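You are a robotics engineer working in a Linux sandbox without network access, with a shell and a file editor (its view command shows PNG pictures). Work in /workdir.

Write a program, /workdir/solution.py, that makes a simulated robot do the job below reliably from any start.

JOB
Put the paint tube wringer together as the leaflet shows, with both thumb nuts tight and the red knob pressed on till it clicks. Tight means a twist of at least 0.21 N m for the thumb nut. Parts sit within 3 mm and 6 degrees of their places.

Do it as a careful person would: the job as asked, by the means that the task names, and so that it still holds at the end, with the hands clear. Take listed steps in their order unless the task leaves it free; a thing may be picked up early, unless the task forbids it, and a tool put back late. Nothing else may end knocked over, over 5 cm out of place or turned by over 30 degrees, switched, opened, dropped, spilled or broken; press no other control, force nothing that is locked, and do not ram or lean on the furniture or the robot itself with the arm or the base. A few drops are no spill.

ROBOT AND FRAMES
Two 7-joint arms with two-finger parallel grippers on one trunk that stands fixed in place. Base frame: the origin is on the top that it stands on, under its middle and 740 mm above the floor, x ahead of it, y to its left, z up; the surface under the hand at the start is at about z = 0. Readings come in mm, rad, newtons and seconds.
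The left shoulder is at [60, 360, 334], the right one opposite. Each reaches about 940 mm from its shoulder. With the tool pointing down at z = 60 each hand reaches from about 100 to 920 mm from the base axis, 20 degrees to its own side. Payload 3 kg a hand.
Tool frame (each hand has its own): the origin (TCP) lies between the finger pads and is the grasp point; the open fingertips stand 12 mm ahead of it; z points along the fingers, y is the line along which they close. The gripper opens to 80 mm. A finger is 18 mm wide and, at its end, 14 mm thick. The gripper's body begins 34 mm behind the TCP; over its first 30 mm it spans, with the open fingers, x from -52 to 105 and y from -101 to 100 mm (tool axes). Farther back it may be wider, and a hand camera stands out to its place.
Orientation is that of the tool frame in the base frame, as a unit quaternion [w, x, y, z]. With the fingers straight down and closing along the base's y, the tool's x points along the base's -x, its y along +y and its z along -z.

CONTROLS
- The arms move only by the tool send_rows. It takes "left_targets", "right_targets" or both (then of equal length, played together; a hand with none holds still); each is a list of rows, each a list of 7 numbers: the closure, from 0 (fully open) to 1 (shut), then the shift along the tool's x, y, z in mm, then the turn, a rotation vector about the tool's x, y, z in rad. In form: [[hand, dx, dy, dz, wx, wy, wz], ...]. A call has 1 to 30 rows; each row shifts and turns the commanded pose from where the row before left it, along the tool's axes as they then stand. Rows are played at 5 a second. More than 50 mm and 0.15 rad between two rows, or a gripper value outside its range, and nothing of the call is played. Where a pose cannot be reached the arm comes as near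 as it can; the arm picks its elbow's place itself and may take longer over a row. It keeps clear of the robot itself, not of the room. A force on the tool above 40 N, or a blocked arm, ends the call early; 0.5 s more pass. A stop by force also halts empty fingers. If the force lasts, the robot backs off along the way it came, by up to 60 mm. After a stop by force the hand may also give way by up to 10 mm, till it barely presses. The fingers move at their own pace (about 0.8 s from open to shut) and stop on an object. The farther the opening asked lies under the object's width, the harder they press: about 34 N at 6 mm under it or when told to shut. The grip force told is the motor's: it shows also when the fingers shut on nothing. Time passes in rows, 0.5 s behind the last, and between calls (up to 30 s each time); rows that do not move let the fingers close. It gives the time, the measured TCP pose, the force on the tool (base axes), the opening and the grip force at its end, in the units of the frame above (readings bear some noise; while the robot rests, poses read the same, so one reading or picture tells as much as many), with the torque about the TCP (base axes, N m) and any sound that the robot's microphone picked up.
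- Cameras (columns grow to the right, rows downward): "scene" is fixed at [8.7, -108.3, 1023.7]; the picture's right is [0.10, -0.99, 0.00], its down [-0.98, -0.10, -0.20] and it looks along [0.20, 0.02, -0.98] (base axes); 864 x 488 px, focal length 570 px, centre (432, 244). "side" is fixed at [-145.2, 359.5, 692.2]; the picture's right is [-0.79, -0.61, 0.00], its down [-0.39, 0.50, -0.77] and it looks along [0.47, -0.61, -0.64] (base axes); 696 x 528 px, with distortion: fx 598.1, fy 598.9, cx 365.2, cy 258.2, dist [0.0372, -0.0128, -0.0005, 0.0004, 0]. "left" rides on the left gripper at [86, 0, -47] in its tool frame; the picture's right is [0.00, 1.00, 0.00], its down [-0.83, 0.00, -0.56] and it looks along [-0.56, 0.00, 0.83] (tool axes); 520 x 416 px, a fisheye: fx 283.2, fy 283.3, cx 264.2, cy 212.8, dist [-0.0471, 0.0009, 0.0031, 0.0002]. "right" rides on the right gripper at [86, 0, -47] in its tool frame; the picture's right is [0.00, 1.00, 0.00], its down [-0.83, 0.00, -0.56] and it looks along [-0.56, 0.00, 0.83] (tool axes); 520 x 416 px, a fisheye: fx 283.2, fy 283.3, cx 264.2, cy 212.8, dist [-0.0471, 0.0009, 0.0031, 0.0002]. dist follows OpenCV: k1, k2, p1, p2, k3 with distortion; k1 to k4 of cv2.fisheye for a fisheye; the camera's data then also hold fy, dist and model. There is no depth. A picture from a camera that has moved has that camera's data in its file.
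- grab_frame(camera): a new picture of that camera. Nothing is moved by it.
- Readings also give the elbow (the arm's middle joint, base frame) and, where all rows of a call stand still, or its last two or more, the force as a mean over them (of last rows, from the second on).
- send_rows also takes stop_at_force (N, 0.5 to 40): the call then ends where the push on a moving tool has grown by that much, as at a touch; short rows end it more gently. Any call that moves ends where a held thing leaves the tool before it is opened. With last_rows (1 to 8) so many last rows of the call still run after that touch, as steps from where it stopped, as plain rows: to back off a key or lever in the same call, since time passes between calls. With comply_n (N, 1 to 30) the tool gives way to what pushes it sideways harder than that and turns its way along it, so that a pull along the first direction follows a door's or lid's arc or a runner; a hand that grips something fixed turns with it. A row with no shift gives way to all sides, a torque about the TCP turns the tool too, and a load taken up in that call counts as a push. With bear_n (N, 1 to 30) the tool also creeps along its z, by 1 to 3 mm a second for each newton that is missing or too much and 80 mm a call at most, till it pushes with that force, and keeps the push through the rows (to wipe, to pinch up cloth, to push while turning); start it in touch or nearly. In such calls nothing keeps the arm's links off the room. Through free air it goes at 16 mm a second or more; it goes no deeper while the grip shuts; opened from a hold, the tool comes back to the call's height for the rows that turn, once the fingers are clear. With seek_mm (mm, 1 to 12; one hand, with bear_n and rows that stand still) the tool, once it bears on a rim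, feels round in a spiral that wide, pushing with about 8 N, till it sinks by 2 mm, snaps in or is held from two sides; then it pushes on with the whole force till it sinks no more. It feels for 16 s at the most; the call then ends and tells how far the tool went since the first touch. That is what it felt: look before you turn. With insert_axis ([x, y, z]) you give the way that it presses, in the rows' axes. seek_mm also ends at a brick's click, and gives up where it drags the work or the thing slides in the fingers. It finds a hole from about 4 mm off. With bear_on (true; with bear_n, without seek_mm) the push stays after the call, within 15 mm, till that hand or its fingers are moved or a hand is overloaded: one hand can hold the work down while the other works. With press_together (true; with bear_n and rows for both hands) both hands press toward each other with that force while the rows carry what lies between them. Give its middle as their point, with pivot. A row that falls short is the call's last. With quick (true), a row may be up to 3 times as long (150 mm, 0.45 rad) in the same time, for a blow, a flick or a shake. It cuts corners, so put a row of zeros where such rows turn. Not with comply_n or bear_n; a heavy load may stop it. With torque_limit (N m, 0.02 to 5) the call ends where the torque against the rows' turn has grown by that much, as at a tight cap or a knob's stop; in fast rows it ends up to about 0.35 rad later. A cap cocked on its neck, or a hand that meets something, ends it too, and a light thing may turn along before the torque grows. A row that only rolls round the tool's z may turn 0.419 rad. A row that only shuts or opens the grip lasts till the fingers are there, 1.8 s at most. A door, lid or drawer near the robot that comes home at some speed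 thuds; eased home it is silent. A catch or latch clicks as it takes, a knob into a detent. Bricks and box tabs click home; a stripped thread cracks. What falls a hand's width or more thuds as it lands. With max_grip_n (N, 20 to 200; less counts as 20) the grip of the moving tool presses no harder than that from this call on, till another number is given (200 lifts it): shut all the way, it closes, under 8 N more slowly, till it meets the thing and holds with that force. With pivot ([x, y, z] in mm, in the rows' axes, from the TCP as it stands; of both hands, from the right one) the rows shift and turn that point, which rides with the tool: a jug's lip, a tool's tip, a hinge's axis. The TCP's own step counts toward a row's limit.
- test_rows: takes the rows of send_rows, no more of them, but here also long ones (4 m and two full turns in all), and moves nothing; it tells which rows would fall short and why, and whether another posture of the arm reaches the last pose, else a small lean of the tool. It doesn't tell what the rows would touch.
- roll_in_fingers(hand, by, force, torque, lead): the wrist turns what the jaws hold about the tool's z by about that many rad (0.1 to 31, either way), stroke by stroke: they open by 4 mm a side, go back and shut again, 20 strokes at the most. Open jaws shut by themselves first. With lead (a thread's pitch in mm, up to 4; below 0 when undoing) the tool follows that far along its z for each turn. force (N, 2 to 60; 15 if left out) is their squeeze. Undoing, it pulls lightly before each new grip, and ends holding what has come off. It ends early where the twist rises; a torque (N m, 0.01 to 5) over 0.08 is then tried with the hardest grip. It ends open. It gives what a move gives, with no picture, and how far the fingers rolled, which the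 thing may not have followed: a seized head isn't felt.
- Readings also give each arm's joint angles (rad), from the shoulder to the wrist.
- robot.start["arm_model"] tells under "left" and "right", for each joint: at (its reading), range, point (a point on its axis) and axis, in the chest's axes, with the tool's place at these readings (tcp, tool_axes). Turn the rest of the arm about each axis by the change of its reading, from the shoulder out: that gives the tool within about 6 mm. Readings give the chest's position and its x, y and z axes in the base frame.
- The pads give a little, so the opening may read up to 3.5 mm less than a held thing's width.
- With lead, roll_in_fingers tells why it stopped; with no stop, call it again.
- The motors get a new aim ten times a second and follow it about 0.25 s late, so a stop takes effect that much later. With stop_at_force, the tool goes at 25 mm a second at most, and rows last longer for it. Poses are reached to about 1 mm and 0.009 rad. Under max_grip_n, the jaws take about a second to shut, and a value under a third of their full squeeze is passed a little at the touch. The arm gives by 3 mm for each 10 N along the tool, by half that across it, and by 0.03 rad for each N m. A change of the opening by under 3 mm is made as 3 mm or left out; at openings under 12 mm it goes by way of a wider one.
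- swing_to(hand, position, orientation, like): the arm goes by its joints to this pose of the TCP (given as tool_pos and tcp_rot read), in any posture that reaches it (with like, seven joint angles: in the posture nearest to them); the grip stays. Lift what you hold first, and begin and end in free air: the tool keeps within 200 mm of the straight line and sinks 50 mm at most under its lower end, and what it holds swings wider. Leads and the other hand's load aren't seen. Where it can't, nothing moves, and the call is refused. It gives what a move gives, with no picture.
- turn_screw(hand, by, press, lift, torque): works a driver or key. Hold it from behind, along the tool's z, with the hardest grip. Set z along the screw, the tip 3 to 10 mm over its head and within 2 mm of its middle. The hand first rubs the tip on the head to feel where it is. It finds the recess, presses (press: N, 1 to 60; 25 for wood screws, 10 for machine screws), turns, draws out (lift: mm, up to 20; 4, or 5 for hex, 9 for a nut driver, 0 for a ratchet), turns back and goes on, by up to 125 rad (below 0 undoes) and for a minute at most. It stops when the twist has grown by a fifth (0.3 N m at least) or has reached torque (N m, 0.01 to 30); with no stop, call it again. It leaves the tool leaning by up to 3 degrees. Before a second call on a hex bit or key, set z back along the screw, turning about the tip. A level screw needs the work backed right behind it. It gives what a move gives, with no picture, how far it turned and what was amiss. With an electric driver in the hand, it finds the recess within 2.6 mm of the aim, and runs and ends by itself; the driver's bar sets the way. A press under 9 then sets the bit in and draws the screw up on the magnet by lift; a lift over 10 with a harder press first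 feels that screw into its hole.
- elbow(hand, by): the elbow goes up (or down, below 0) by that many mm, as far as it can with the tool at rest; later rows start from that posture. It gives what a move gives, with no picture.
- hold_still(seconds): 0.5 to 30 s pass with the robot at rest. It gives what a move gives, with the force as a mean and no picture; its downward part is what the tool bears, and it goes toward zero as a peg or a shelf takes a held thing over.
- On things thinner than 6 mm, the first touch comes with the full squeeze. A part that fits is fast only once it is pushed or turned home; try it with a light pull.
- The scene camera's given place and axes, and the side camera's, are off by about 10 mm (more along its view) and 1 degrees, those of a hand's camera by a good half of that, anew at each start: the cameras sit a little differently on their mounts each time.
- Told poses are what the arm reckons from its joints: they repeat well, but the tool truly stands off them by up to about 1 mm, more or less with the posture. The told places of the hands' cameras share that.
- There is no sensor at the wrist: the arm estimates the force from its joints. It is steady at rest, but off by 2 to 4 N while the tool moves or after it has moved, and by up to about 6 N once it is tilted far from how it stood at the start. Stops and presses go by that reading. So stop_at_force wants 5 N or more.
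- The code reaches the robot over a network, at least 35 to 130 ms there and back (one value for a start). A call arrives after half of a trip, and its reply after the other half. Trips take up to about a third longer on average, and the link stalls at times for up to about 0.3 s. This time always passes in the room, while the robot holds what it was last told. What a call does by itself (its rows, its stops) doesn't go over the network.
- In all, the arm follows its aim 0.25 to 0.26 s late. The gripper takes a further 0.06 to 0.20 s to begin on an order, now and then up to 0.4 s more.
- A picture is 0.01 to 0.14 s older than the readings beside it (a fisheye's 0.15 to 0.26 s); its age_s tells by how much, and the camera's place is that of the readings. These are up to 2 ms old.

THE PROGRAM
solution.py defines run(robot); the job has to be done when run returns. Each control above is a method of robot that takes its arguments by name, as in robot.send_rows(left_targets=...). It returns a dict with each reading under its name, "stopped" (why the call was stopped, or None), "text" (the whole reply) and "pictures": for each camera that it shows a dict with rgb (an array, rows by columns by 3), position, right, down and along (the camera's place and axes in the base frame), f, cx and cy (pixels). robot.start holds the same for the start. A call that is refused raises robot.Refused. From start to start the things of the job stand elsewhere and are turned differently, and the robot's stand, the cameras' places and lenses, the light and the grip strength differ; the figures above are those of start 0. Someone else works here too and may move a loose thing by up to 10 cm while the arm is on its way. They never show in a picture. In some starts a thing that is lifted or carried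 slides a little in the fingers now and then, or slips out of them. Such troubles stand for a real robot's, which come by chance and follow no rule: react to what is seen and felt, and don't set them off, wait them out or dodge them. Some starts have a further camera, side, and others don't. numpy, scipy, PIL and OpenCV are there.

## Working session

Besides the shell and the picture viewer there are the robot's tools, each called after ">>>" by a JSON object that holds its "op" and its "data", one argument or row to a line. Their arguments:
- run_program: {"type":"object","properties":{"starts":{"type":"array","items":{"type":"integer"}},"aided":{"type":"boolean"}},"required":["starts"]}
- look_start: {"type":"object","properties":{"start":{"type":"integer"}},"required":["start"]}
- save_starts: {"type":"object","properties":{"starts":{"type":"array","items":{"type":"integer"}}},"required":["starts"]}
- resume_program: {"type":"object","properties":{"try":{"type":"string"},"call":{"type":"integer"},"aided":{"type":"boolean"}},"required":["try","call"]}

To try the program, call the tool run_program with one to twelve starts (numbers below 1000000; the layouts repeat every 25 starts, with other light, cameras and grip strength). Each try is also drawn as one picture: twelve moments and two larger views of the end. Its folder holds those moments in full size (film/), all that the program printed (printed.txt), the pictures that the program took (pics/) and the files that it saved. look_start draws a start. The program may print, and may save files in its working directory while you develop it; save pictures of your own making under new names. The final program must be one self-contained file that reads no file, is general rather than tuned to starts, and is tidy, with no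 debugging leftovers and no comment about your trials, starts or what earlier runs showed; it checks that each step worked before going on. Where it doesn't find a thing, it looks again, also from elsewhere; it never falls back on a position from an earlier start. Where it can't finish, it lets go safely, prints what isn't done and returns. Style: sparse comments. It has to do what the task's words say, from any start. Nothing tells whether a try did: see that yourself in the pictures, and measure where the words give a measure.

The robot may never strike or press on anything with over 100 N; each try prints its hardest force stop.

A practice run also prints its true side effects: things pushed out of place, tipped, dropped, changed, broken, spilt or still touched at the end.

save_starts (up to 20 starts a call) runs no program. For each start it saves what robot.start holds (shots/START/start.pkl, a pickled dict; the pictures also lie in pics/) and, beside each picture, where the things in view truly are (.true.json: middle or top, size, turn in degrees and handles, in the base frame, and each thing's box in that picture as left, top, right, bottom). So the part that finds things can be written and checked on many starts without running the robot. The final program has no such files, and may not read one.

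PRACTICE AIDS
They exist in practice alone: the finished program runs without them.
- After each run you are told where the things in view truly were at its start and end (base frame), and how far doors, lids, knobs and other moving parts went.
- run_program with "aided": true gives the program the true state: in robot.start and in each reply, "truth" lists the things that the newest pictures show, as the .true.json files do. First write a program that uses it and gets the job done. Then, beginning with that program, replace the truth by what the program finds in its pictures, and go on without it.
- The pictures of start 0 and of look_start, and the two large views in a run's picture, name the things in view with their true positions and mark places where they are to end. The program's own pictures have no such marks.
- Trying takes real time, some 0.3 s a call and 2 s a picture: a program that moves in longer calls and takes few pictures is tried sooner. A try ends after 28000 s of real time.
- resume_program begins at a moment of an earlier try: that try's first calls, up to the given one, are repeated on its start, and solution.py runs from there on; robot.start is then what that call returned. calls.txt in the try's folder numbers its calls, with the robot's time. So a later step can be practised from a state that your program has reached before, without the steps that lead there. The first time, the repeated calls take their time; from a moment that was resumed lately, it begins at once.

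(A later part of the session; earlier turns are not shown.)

View /workdir/out/scenes0.png

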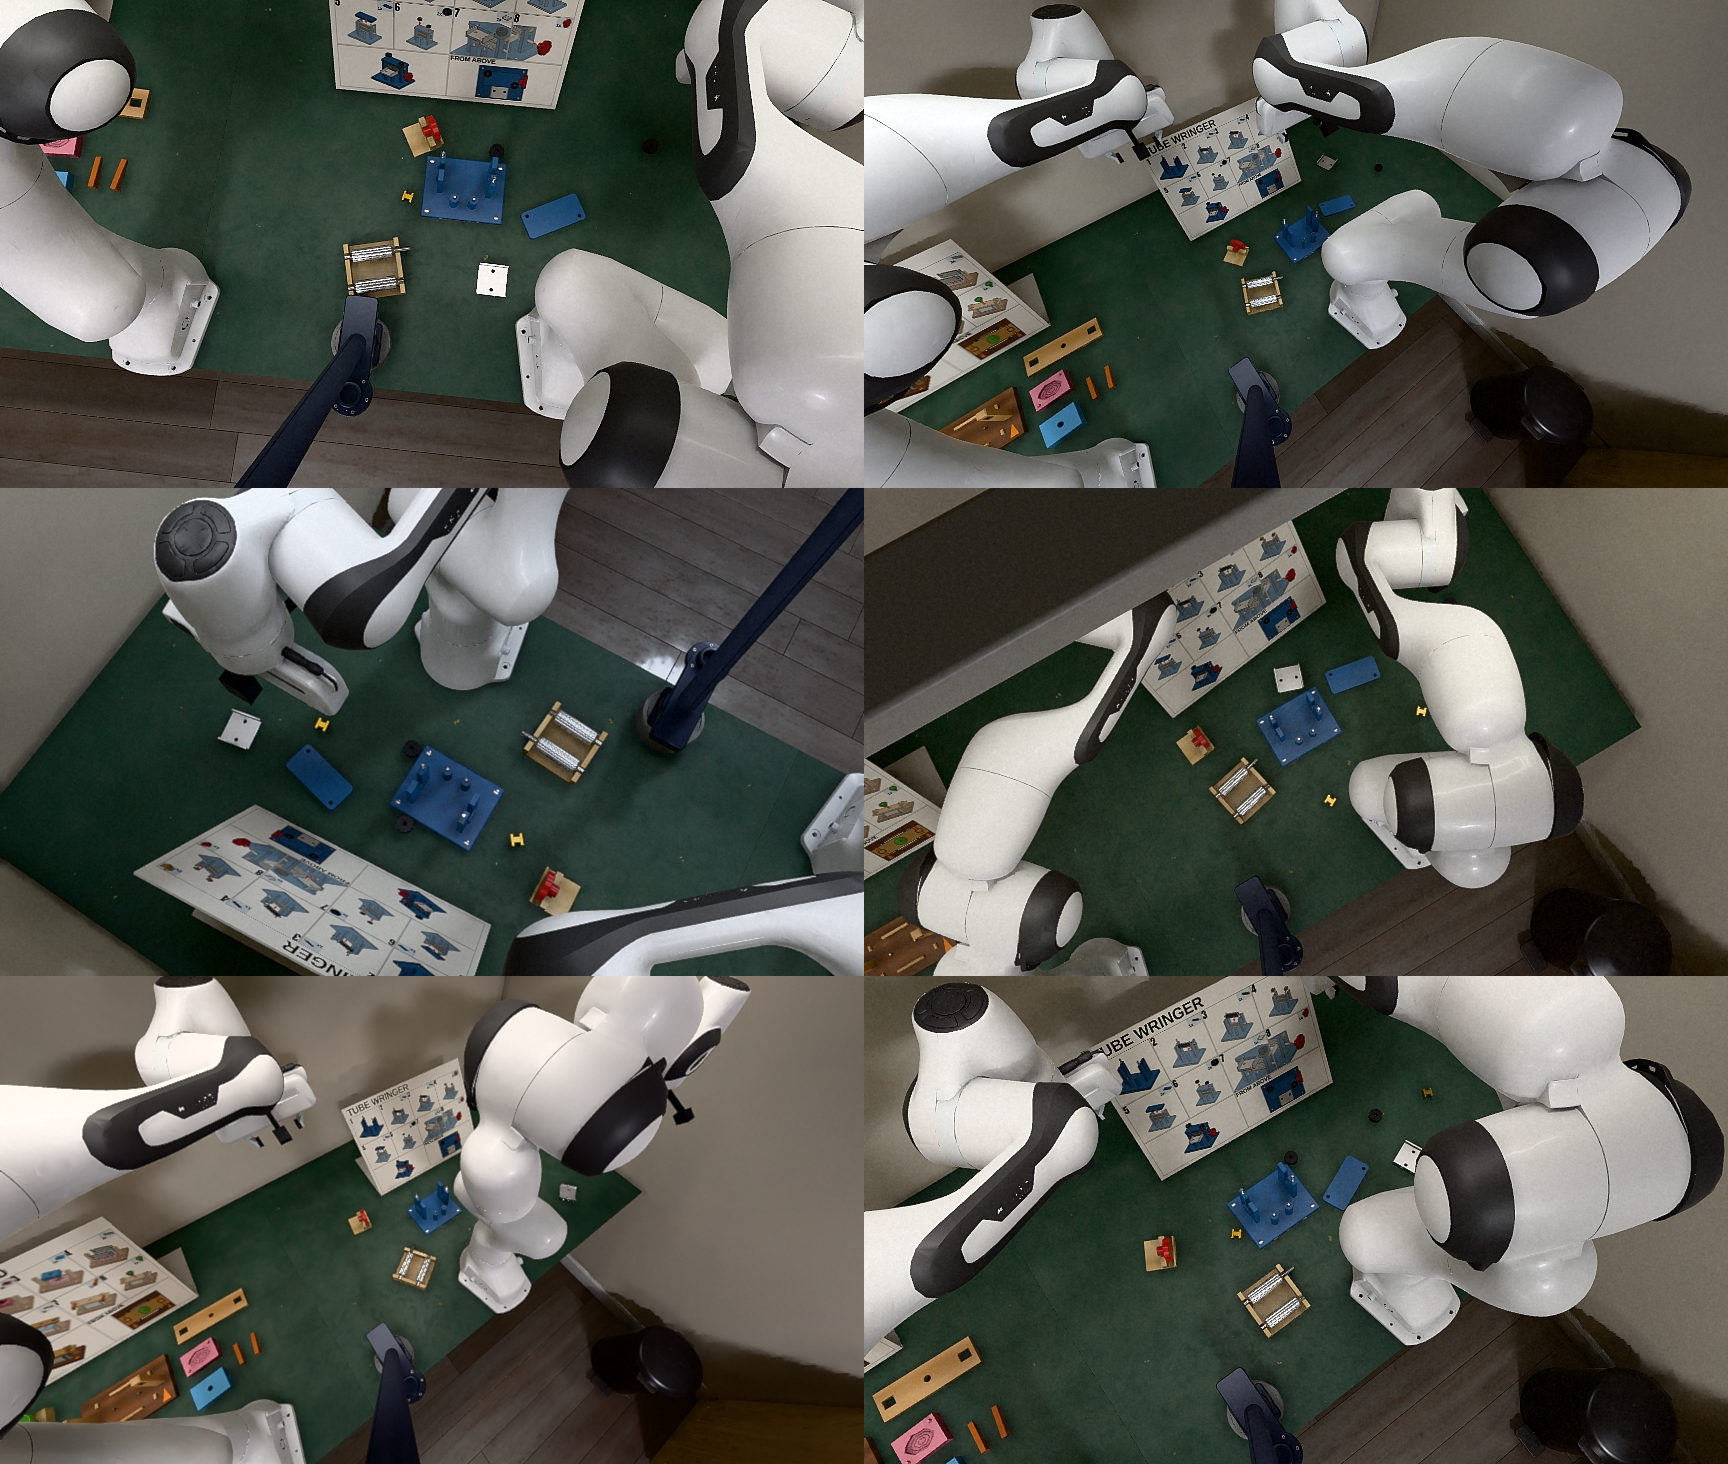

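View /workdir/out/scenes6.png

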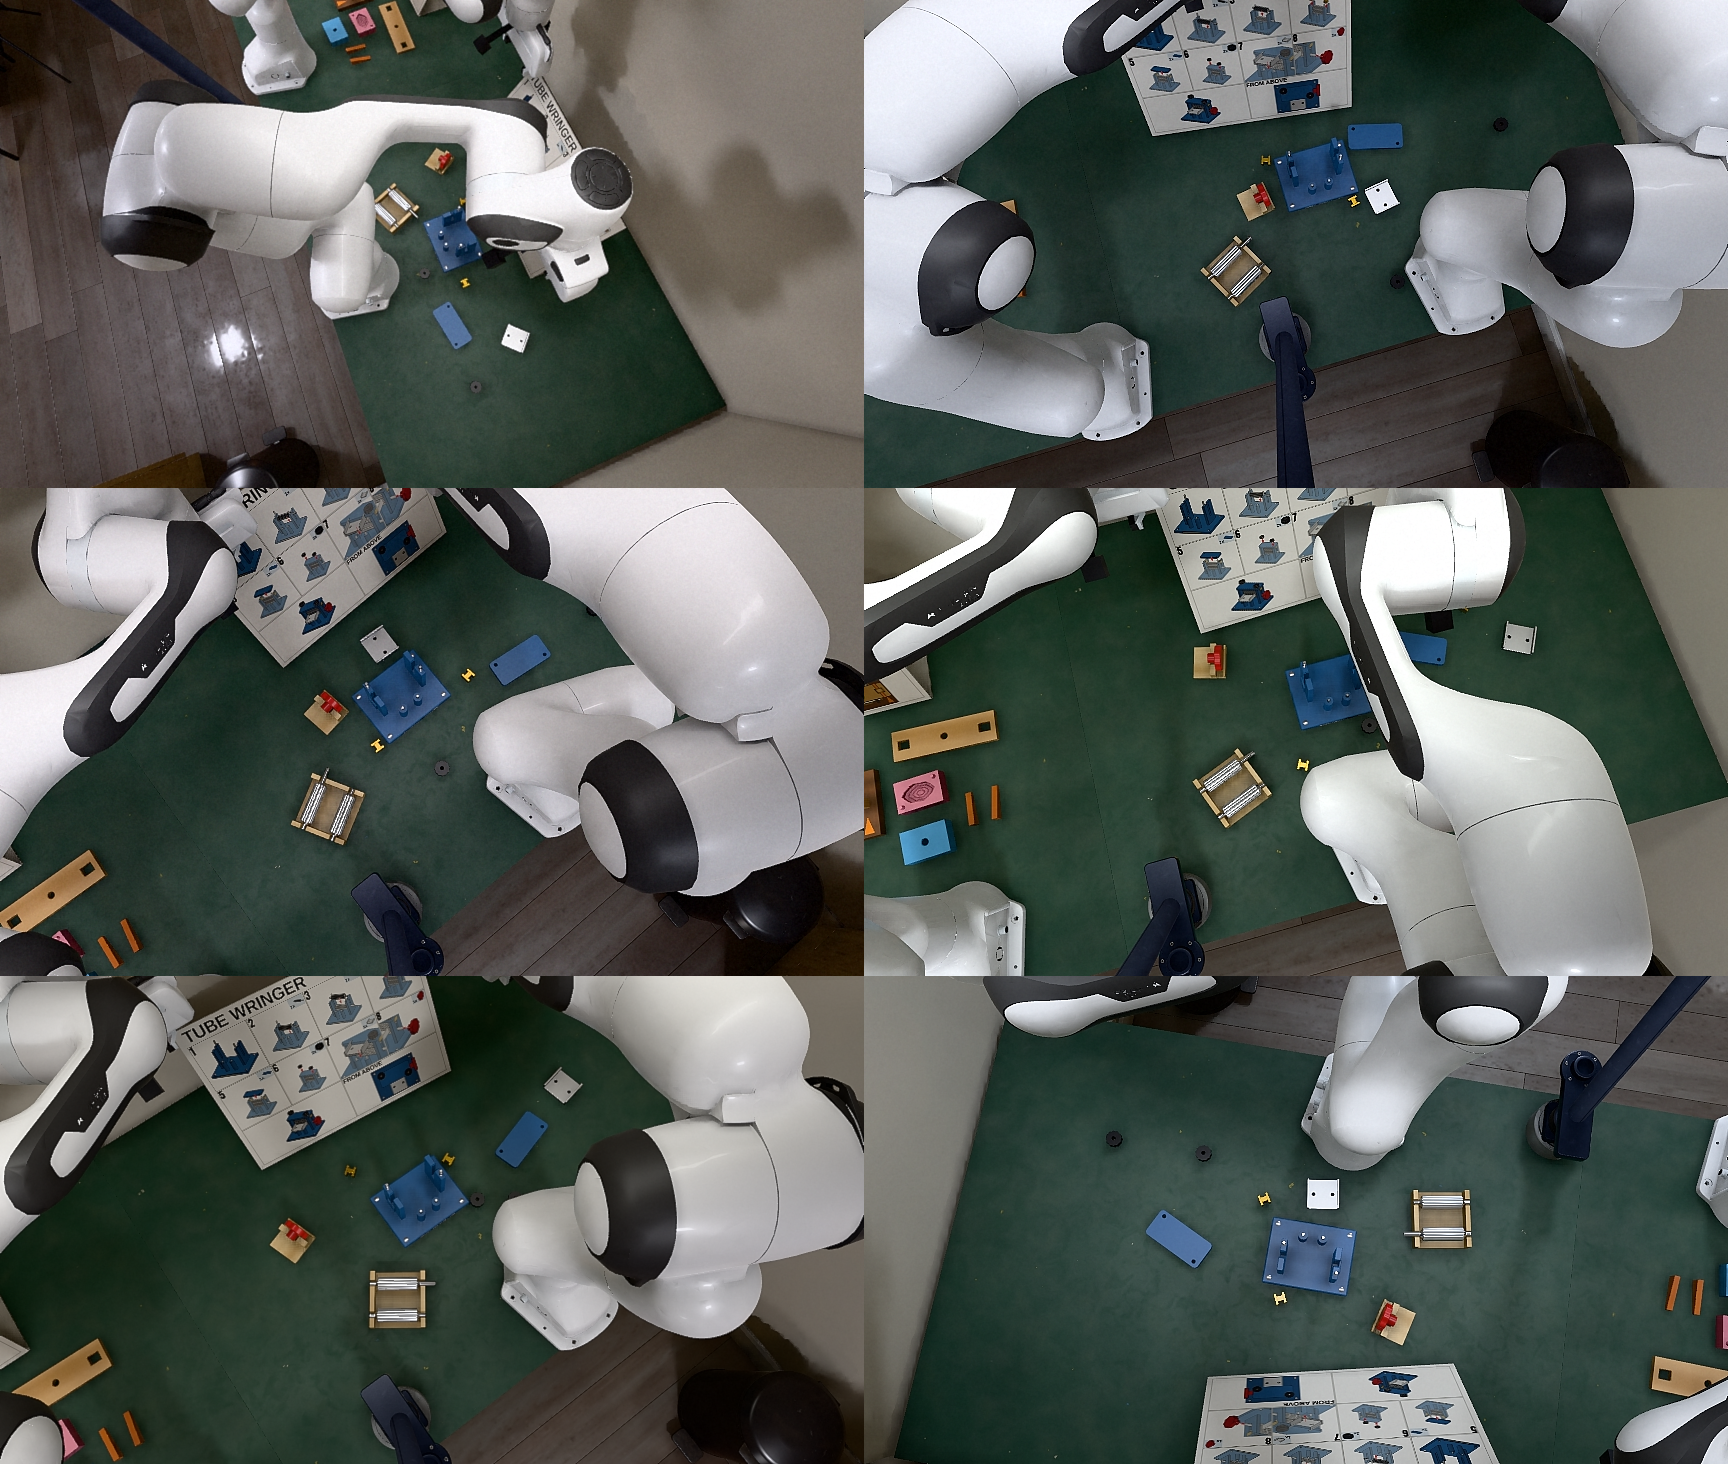

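View /workdir/out/scenes12.png

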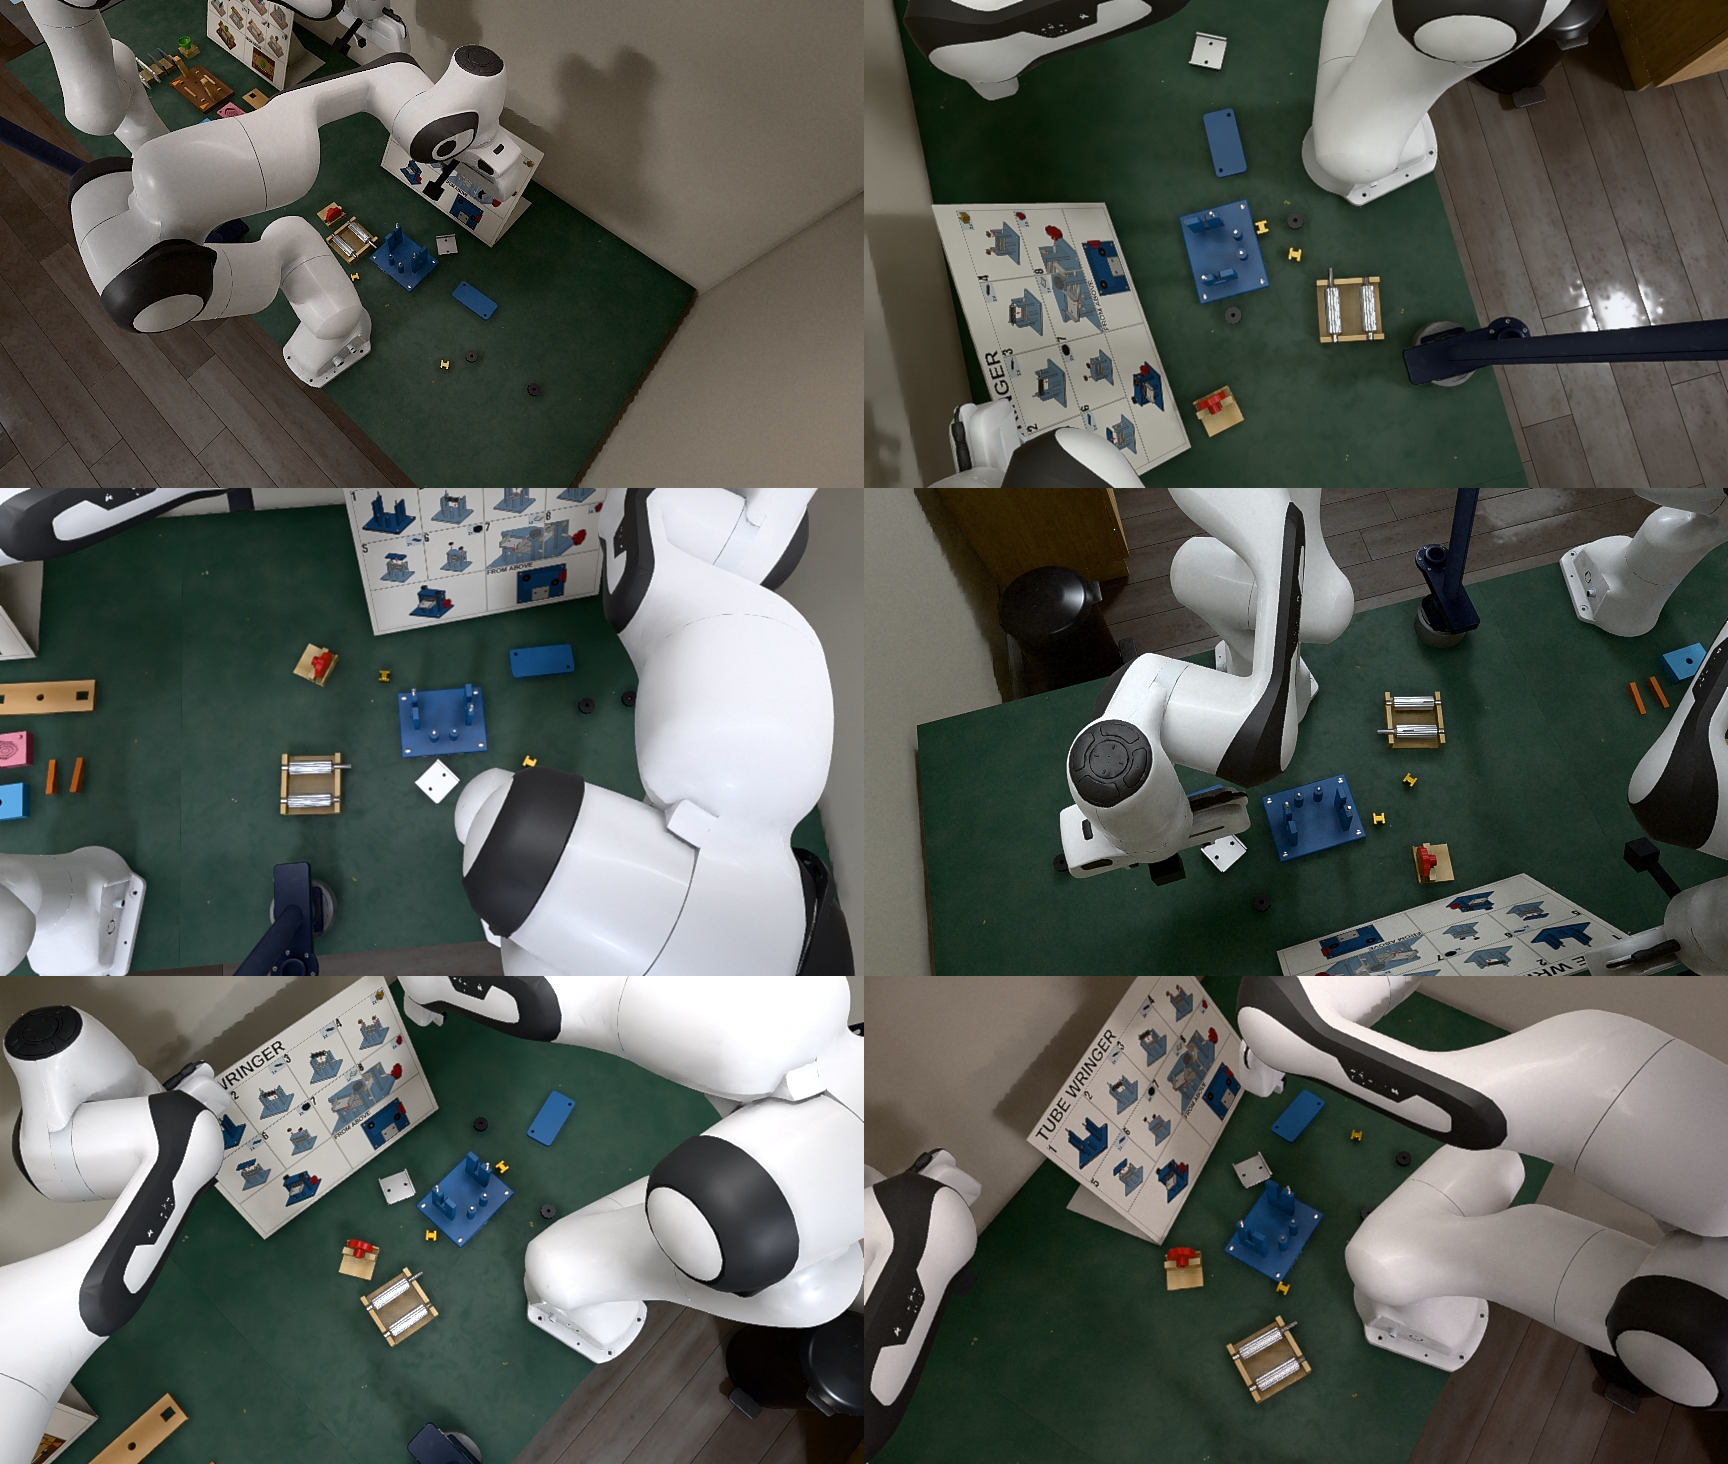

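View /workdir/out/scenes18.png

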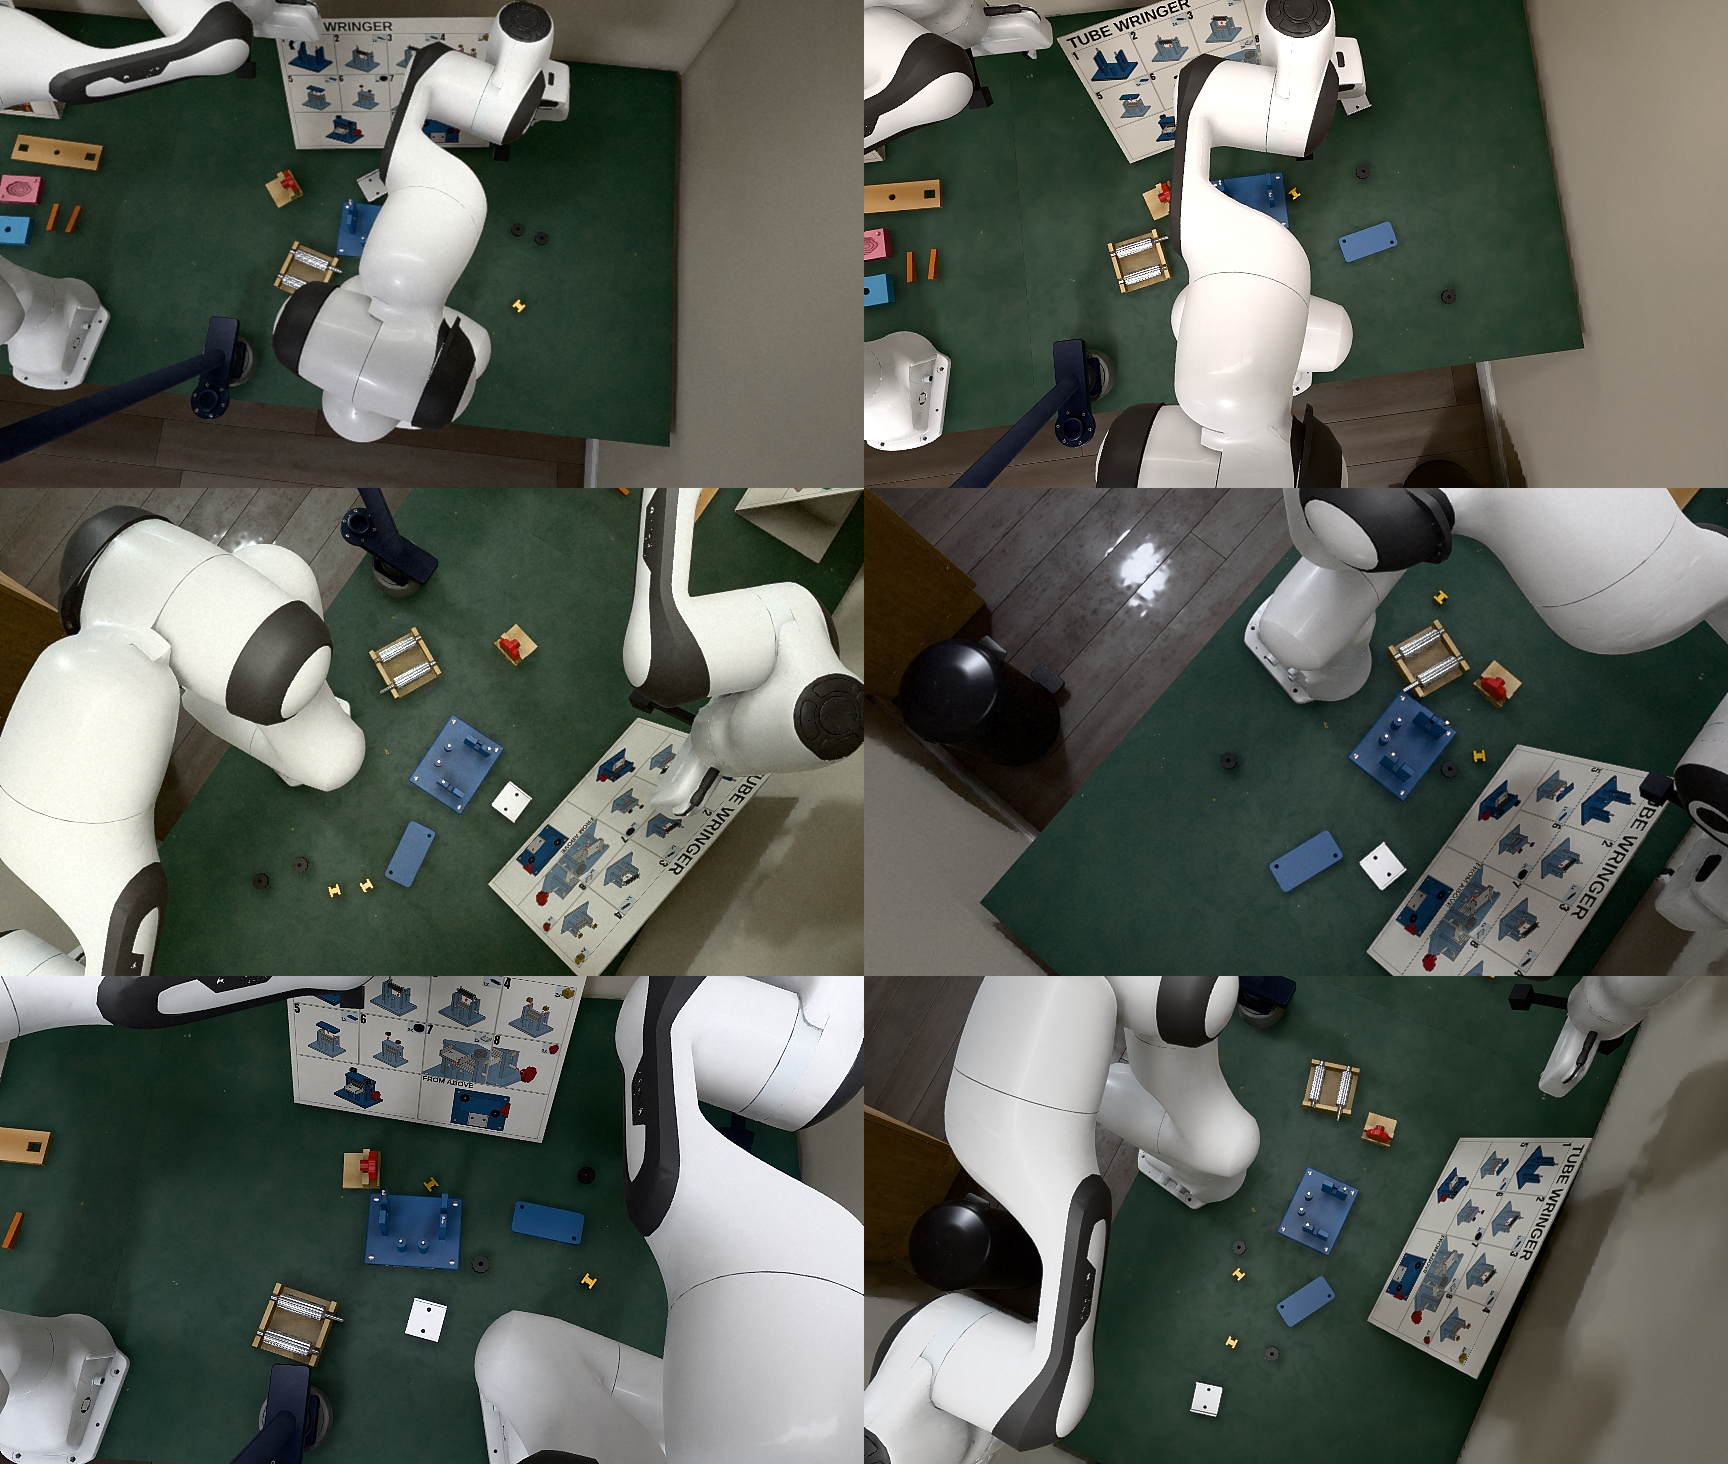

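```bash
cd /workdir; cat > dev/x0.py <<'E'
import numpy as np, cv2, pickle, os, time
from scipy.spatial.transform import Rotation as Rot
np.set_printoptions(precision=2, suppress=True, linewidth=200)
CAM_P=np.array([86.,0,-47]); CAM_R=np.array([[0,1,0],[-0.8266,0,-0.5628],[-0.5628,0,0.8266]]).T
def quat(q): return Rot.from_quat([q[1],q[2],q[3],q[0]]).as_matrix()
def down(yaw=0.,pitch=0.,roll=0.):
    return (Rot.from_euler('z',yaw,degrees=True)*Rot.from_euler('y',-pitch,degrees=True)*Rot.from_euler('x',roll,degrees=True)).as_matrix()@np.diag([-1.,1,-1])
class Arm:
    def __init__(s,robot,side):
        s.r=robot; s.side=side; s.last=robot.start; s.g=0.; s.sync()
    def sync(s):
        s.p=np.array(s.last[s.side+'_tool_pos'],float); s.R=quat(s.last[s.side+'_tcp_rot'])
    def rows(s,p,R,step=40,turn=0.14,p0=None,R0=None):
        p0=s.p if p0 is None else p0; R0=s.R if R0 is None else R0
        w=Rot.from_matrix(R0.T@R).as_rotvec(); d=np.asarray(p,float)-p0
        n=max(1,int(np.ceil(max(np.linalg.norm(d)/step,np.linalg.norm(w)/turn))))
        out=[];Rk=R0
        for k in range(n):
            out.append([s.g,*(Rk.T@d/n),*(w/n)]); Rk=Rk@Rot.from_rotvec(w/n).as_matrix()
        return [[float(v) for v in r] for r in out]
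    def move(s,p,R=None,step=40,turn=0.14,**kw):
        R=s.R if R is None else R
        rows=s.rows(p,R,step,turn)
        for i in range(0,len(rows),30):
            s.last=s.r.send_rows(**{s.side+'_targets':rows[i:i+30]},**kw)
            if s.last['stopped']: print('STOP',s.last['stopped']); break
        s.sync()
        e=np.linalg.norm(s.p-p)
        if e>2: print('short',s.side,np.array(p),s.p,np.array(s.last[s.side+'_joint angles']))
        return s.last
    def grip(s,g,**kw):
        s.g=g; s.last=s.r.send_rows(**{s.side+'_targets':[[g,0,0,0,0,0,0]]},**kw); return s.last
    def aim(s,t,dist,yaw,pitch):
        R=down(yaw,pitch-34.25); c=np.array(t,float)-dist*(R@CAM_R[:,2]); return c-R@CAM_P,R
    def snap(s,name=None):
        s.r.hold_still(seconds=0.5)
        o=s.r.grab_frame(camera=s.side); pic=o['pictures'][s.side]
        if name: pickle.dump((pic,{k:v for k,v in o.items() if k!='pictures'}),open(name+'.pkl','wb'))
        return pic
E
cat dev/x0.py - > solution.py <<'E'
def run(robot):
    print(os.getcwd(), [a for a in dir(robot) if not a.startswith('__')])
    L=Arm(robot,'left'); R=Arm(robot,'right')
    L.move([600,-12,400]); o=L.move([400,360,400])
    print(o['text']); print({k:(v if k!='pictures' else list(v)) for k,v in o.items() if k!='text'})
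    n=np.array([-0.866,0,0.5]); u=np.array([0.5,0,0.866]); b=np.array([472,-96,0.])
    i=0
    R.move([373,-300,336])
    for h,ys in((235,(-150,-50,50,150)),(150,(150,50,-50,-150))):
        for y in ys:
            R.move(*R.aim(b+u*h+[0,y,0],135,0,60)); R.snap(f'leaf{i}'); i+=1
    for y in(-100,):
        R.move(*R.aim(b+u*70+[0,y,0],170,0,45)); R.snap(f'leaf{i}'); i+=1
    R.move([380,0,220])
    R.move(*R.aim(b+u*70+[0,100,0],170,0,45)); o=R.snap(f'leaf{i}'); i+=1
    R.move([330,0,220])
    print(robot.grab_frame(camera='scene')['text'])
E
```

```text
(no output)
```

>>> {"op": "run_program", "data": {
  "starts": [0],
  "aided": true
}}

```text
start 0: the program ran to its end; ended at 33 s after 36 calls; force stops 0; side effects: none; picture: runs/003_start0/film.png
truly, at the start (base frame, mm): long axle roller middle [159.0, -7.0, 24.0], turned 14.0 degrees; short axle roller middle [103.0, -12.0, 24.0], turned 14.0 degrees; brass pressure block middle [270.0, -48.0, 9.0], turned -101.0 degrees; brass pressure block middle [119.0, -491.0, 9.0], turned -95.0 degrees; bridge plate middle [265.0, -318.0, 4.0], turned -62.0 degrees; tube guide middle [134.0, -217.0, 8.0], turned 179.0 degrees; thumb nut middle [376.0, -203.0, 8.0], turned 109.0 degrees; thumb nut middle [419.0, -491.0, 8.0], turned -48.0 degrees; red hand knob middle [397.0, -75.0, 29.0], turned 119.0 degrees; wringer leaflet middle [568.0, -96.0, 133.0], turned -89.0 degrees; wheel chock middle [391.0, -63.0, 12.0], turned -61.0 degrees
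truly, at the end (base frame, mm): long axle roller middle [159.0, -7.0, 24.0], turned 14.0 degrees; short axle roller middle [103.0, -12.0, 24.0], turned 14.0 degrees; brass pressure block middle [270.0, -48.0, 9.0], turned -101.0 degrees; bridge plate middle [265.0, -318.0, 4.0], turned -62.0 degrees; tube guide middle [134.0, -217.0, 8.0], turned 179.0 degrees; thumb nut middle [376.0, -203.0, 8.0], turned 109.0 degrees; thumb nut middle [419.0, -491.0, 8.0], turned -48.0 degrees; red hand knob middle [397.0, -75.0, 29.0], turned 119.0 degrees; wheel chock middle [391.0, -63.0, 12.0], turned -61.0 degrees; wringer leaflet middle [568.0, -96.0, 133.0], turned -89.0 degrees; roller cradle middle [130.0, -5.0, 14.0], turned -76.0 degrees; wooden wedge middle [255.0, 484.0, 8.0], turned -94.0 degrees; pressure plate middle [399.0, 555.0, 5.0], turned -92.0 degrees
s: [[1.0, 0.0002, 0.0], [-0.0002, 1.0, 0.0], [0.0, 0.0, 1.0]]
{'stopped': None, 'clock': 4.1, 'left_tool_pos': [399.1, 360.8, 400.6], 'left_tcp_rot': [0.0, -0.001, 1.0, -0.001], 'left_wrist_force': [1.8, 0.8, 0.0], 'left_moment': [-0.07, 0.22, 0.05], 'left_gripper_width': 80.1, 'left_finger_force': 0.1, 'left_joint angles': [0.25, -0.719, -0.202, 2.536, -0.136, 1.316, 0.131], 'left_elbow': [-79.0, 413.0, 624.9], 'right_tool_pos': [373.1, -478.2, 336.3], 'right_tcp_rot': [-0.001, 0.0, 1.0, 0.0], 'right_wrist_force': [-0.4, 0.4, 0.0], 'right_moment': [-0.14, -0.02, 0.01], 'right_gripper_width': 80.1, 'right_finger_force': 0.1, 'right_joint angles': [-0.358, -0.686, -0.003, 2.691, -0.002, 1.136, -0.36], 'right_elbow': [-68.0, -311.9, 631.0], "left joints allow a turn about the tool's z of": [4.712, -3.142], 'chest position': [0.0, -0.1, 334.0], 'chest axes': [[1.0, 0.0002, 0.0], [-0.0002, 1.0, 0.0], [0.0, 0.0, 1.0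]], 'truth': [{'name': 'long axle roller', 'centre': [159.0, -7.0, 24.0], 'size': [24.0, 24.0, 118.0], 'yaw': 14.0, 'tilt': 90, 'foot_top_z': [10.0, 38.0]}, {'name': 'short axle roller', 'centre': [103.0, -12.0, 24.0], 'size': [24.0, 24.0, 99.0], 'yaw': 14.0, 'tilt': 90, 'foot_top_z': [10.0, 38.0]}, {'name': 'brass pressure block', 'centre': [270.0, -48.0, 9.0], 'size': [17.0, 18.0, 18.0], 'yaw': -101.0, 'tilt': 0, 'foot_top_z': [0.0, 18.0]}, {'name': 'brass pressure block', 'centre': [119.0, -491.0, 9.0], 'size': [17.0, 18.0, 18.0], 'yaw': -95.0, 'tilt': 0, 'foot_top_z': [0.0, 18.0]}, {'name': 'bridge plate', 'centre': [265.0, -318.0, 4.0], 'size': [112.0, 52.0, 8.0], 'yaw': -62.0, 'tilt': 0, 'foot_top_z': [0.0, 8.0]}, {'name': 'tube guide', 'centre': [134.0, -217.0, 8.0], 'size': [56.0, 52.0, 16.0], 'yaw': 179.0, 'tilt': 0, 'foot_top_z': [0.0, 16.0]}, {'name': 'thumb nut', 'centre': [376.0, -203.0, 8.0], 'size': [29.0, 29.0, 15.0], 'yaw': 109.0, 'tilt': 0, 'foot_top_z': [0.0, 15.0]}, {'name': 'thumb nut', 'centre': [419.0, -491.0, 8.0], 'size': [29.0, 29.0, 15.0], 'yaw': -48.0, 'tilt': 0, 'foot_top_z': [0.0, 15.0]}, {'name': 'red hand knob', 'centre': [397.0, -75.0, 29.0], 'size': [48.0, 48.0, 26.0], 'yaw': 119.0, 'tilt': 90, 'foot_top_z': [5.0, 53.0]}, {'name': 'wooden wedge', 'centre': [255.0, 484.0, 8.0], 'size': [10.0, 60.0, 17.0], 'yaw': -94.0, 'tilt': 0, 'foot_top_z': [0.0, 17.0]}, {'name': 'pressure plate', 'centre': [399.0, 555.0, 5.0], 'size': [188.0, 56.0, 10.0], 'yaw': -92.0, 'tilt': 0, 'foot_top_z': [0.0, 10.0]}], 'pictures': []}
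taken
```

```bash
cd /workdir; ls runs/003_start0 runs/003_start0/pics | head -50; head -c 1500 runs/003_start0/printed.txt; cat runs/003_start0/calls.txt | head -10; cat > dev/cam.py <<'E'
import numpy as np, cv2, pickle
def project(c,P):
    P=np.asarray(P,float)-c['position']
    x=P@c['right'];y=P@c['down'];z=P@c['along']
    if c.get('model')=='fisheye':
        r=np.hypot(x,y); t=np.arctan2(r,z); k=c['dist']; t2=t*t
        d=t*(1+t2*(k[0]+t2*(k[1]+t2*(k[2]+t2*k[3]))))/np.maximum(r,1e-9)
        return np.stack([c['f']*x*d+c['cx'],c['fy']*y*d+c['cy']],-1)
    return np.stack([c['f']*x/z+c['cx'],c['f']*y/z+c['cy']],-1)
def plane(c,o,ex,ey,w,h,s):
    X,Y=np.meshgrid((np.arange(int(w*s))+.5)/s-w/2,(np.arange(int(h*s))+.5)/s-h/2)
    uv=project(c,np.asarray(o,float)+X[...,None]*np.asarray(ex)+Y[...,None]*np.asarray(ey)).astype(np.float32)
    return cv2.remap(c['rgb'],uv[...,0],uv[...,1],cv2.INTER_CUBIC)
def save(n,im): cv2.imwrite('/workdir/out/'+n+'.png',im[...,::-1] if im.ndim==3 else im)
def grid(ims,nc):
    h=max(i.shape[0] for i in ims); w=max(i.shape[1] for i in ims)
    W=np.zeros((h*((len(ims)+nc-1)//nc),w*nc,3),np.uint8)
    for k,i in enumerate(ims):
        if i.ndim==2: i=np.dstack([i]*3)
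        W[k//nc*h:k//nc*h+i.shape[0],k%nc*w:k%nc*w+i.shape[1]]=i
    return W
def virt(c,w,h,f,up=True,t=None):
    a=np.array(c['along']); r=np.array(c['right']); d=np.array(c['down'])
    if t is not None:
        a=np.asarray(t,float)-c['position']; a/=np.linalg.norm(a); r=r-a*(r@a); r/=np.linalg.norm(r); d=np.cross(a,r)
    sg=-1 if up else 1
    return plane(c,c['position']+a*100,sg*r,sg*d,w*100/f,h*100/f,f/100)
E
cd dev; python3 -c "
from cam import *
ims=[virt(pickle.load(open(f'../runs/003_start0/leaf{i}.pkl','rb'))[0],480,440,480) for i in range(10)]
o=[3,2,1,0,4,5,6,7,9,8]
save('leaf',grid([ims[i] for i in o],4))"
```

```text
runs/003_start0:
calls.txt
film
film.png
leaf0.pkl
leaf1.pkl
leaf2.pkl
leaf3.pkl
leaf4.pkl
leaf5.pkl
leaf6.pkl
leaf7.pkl
leaf8.pkl
leaf9.pkl
pics
printed.txt
solution.py

runs/003_start0/pics:
000_left.json
000_left.png
000_right.json
000_right.png
000_scene.json
000_scene.png
000_side.json
000_side.png
007_right.json
007_right.png
011_right.json
011_right.png
014_right.json
014_right.png
017_right.json
017_right.png
021_right.json
021_right.png
024_right.json
024_right.png
028_right.json
028_right.png
031_right.json
031_right.png
034_right.json
034_right.png
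039_right.json
039_right.png
041_scene.json
041_scene.png
/workdir/runs/003_start0 ['Refused', '_answer', '_n', 'start']
clock: 4.1
left_tool_pos: [399.1, 360.8, 400.6]
left_tcp_rot: [0.0, -0.001, 1.0, -0.001]
left_wrist_force: [1.8, 0.8, 0.0]
left_moment: [-0.07, 0.22, 0.05]
left_gripper_width: 80.1
left_finger_force: 0.1
left_joint angles: [0.25, -0.719, -0.202, 2.536, -0.136, 1.316, 0.131]
left_elbow: [-79.0, 413.0, 624.9]
right_tool_pos: [373.1, -478.2, 336.3]
right_tcp_rot: [-0.001, 0.0, 1.0, 0.0]
right_wrist_force: [-0.4, 0.4, 0.0]
right_moment: [-0.14, -0.02, 0.01]
right_gripper_width: 80.1
right_finger_force: 0.1
right_joint angles: [-0.358, -0.686, -0.003, 2.691, -0.002, 1.136, -0.36]
right_elbow: [-68.0, -311.9, 631.0]
left joints allow a turn about the tool's z of: [4.712, -3.142]
chest position: [0.0, -0.1, 334.0]
chest axes: [[1.0, 0.0002, 0.0], [-0.0002, 1.0, 0.0], [0.0, 0.0, 1.0]]
{'stopped': None, 'clock': 4.1, 'left_tool_pos': [399.1, 360.8, 400.6], 'left_tcp_rot': [0.0, -0.001, 1.0, -0.001], 'left_wrist_force': [1.8, 0.8, 0.0], 'left_moment': [-0.07, 0.22, 0.05], 'left_gripper_width': 80.1, 'left_finger_force': 0.1, 'left_joint angles': [0.25, -0.719, -0.202, 2.536, -0.136, 1.316, 0.131], 'left_elbow': [-79.0, 413.0, 624.9], 'right_tool_pos': [373.1, -478.2, 336.3], 'right_tcp_rot': [-0.001, 0.0, 1.0, 0.0], 'right_wrist_force': [-0.4, 0.4, 0.0], 'right_moment': [-0.14, -0.02, 0.01], 'right_gripper_width': 80.1, 'right_finger_force': 0.1, 'right_joint angles': [-0.358, -0.686, -0.003, 2.691, -0.002, 1.136, -0.36], '1 1.2 s send_rows
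2 4.1 s send_rows
3 5.7 s send_rows
4 7.4 s send_rows
5 8.5 s hold_still
6 8.5 s grab_frame
7 9.7 s send_rows
8 10.8 s hold_still
9 10.8 s grab_frame
10 12.0 s send_rows
```

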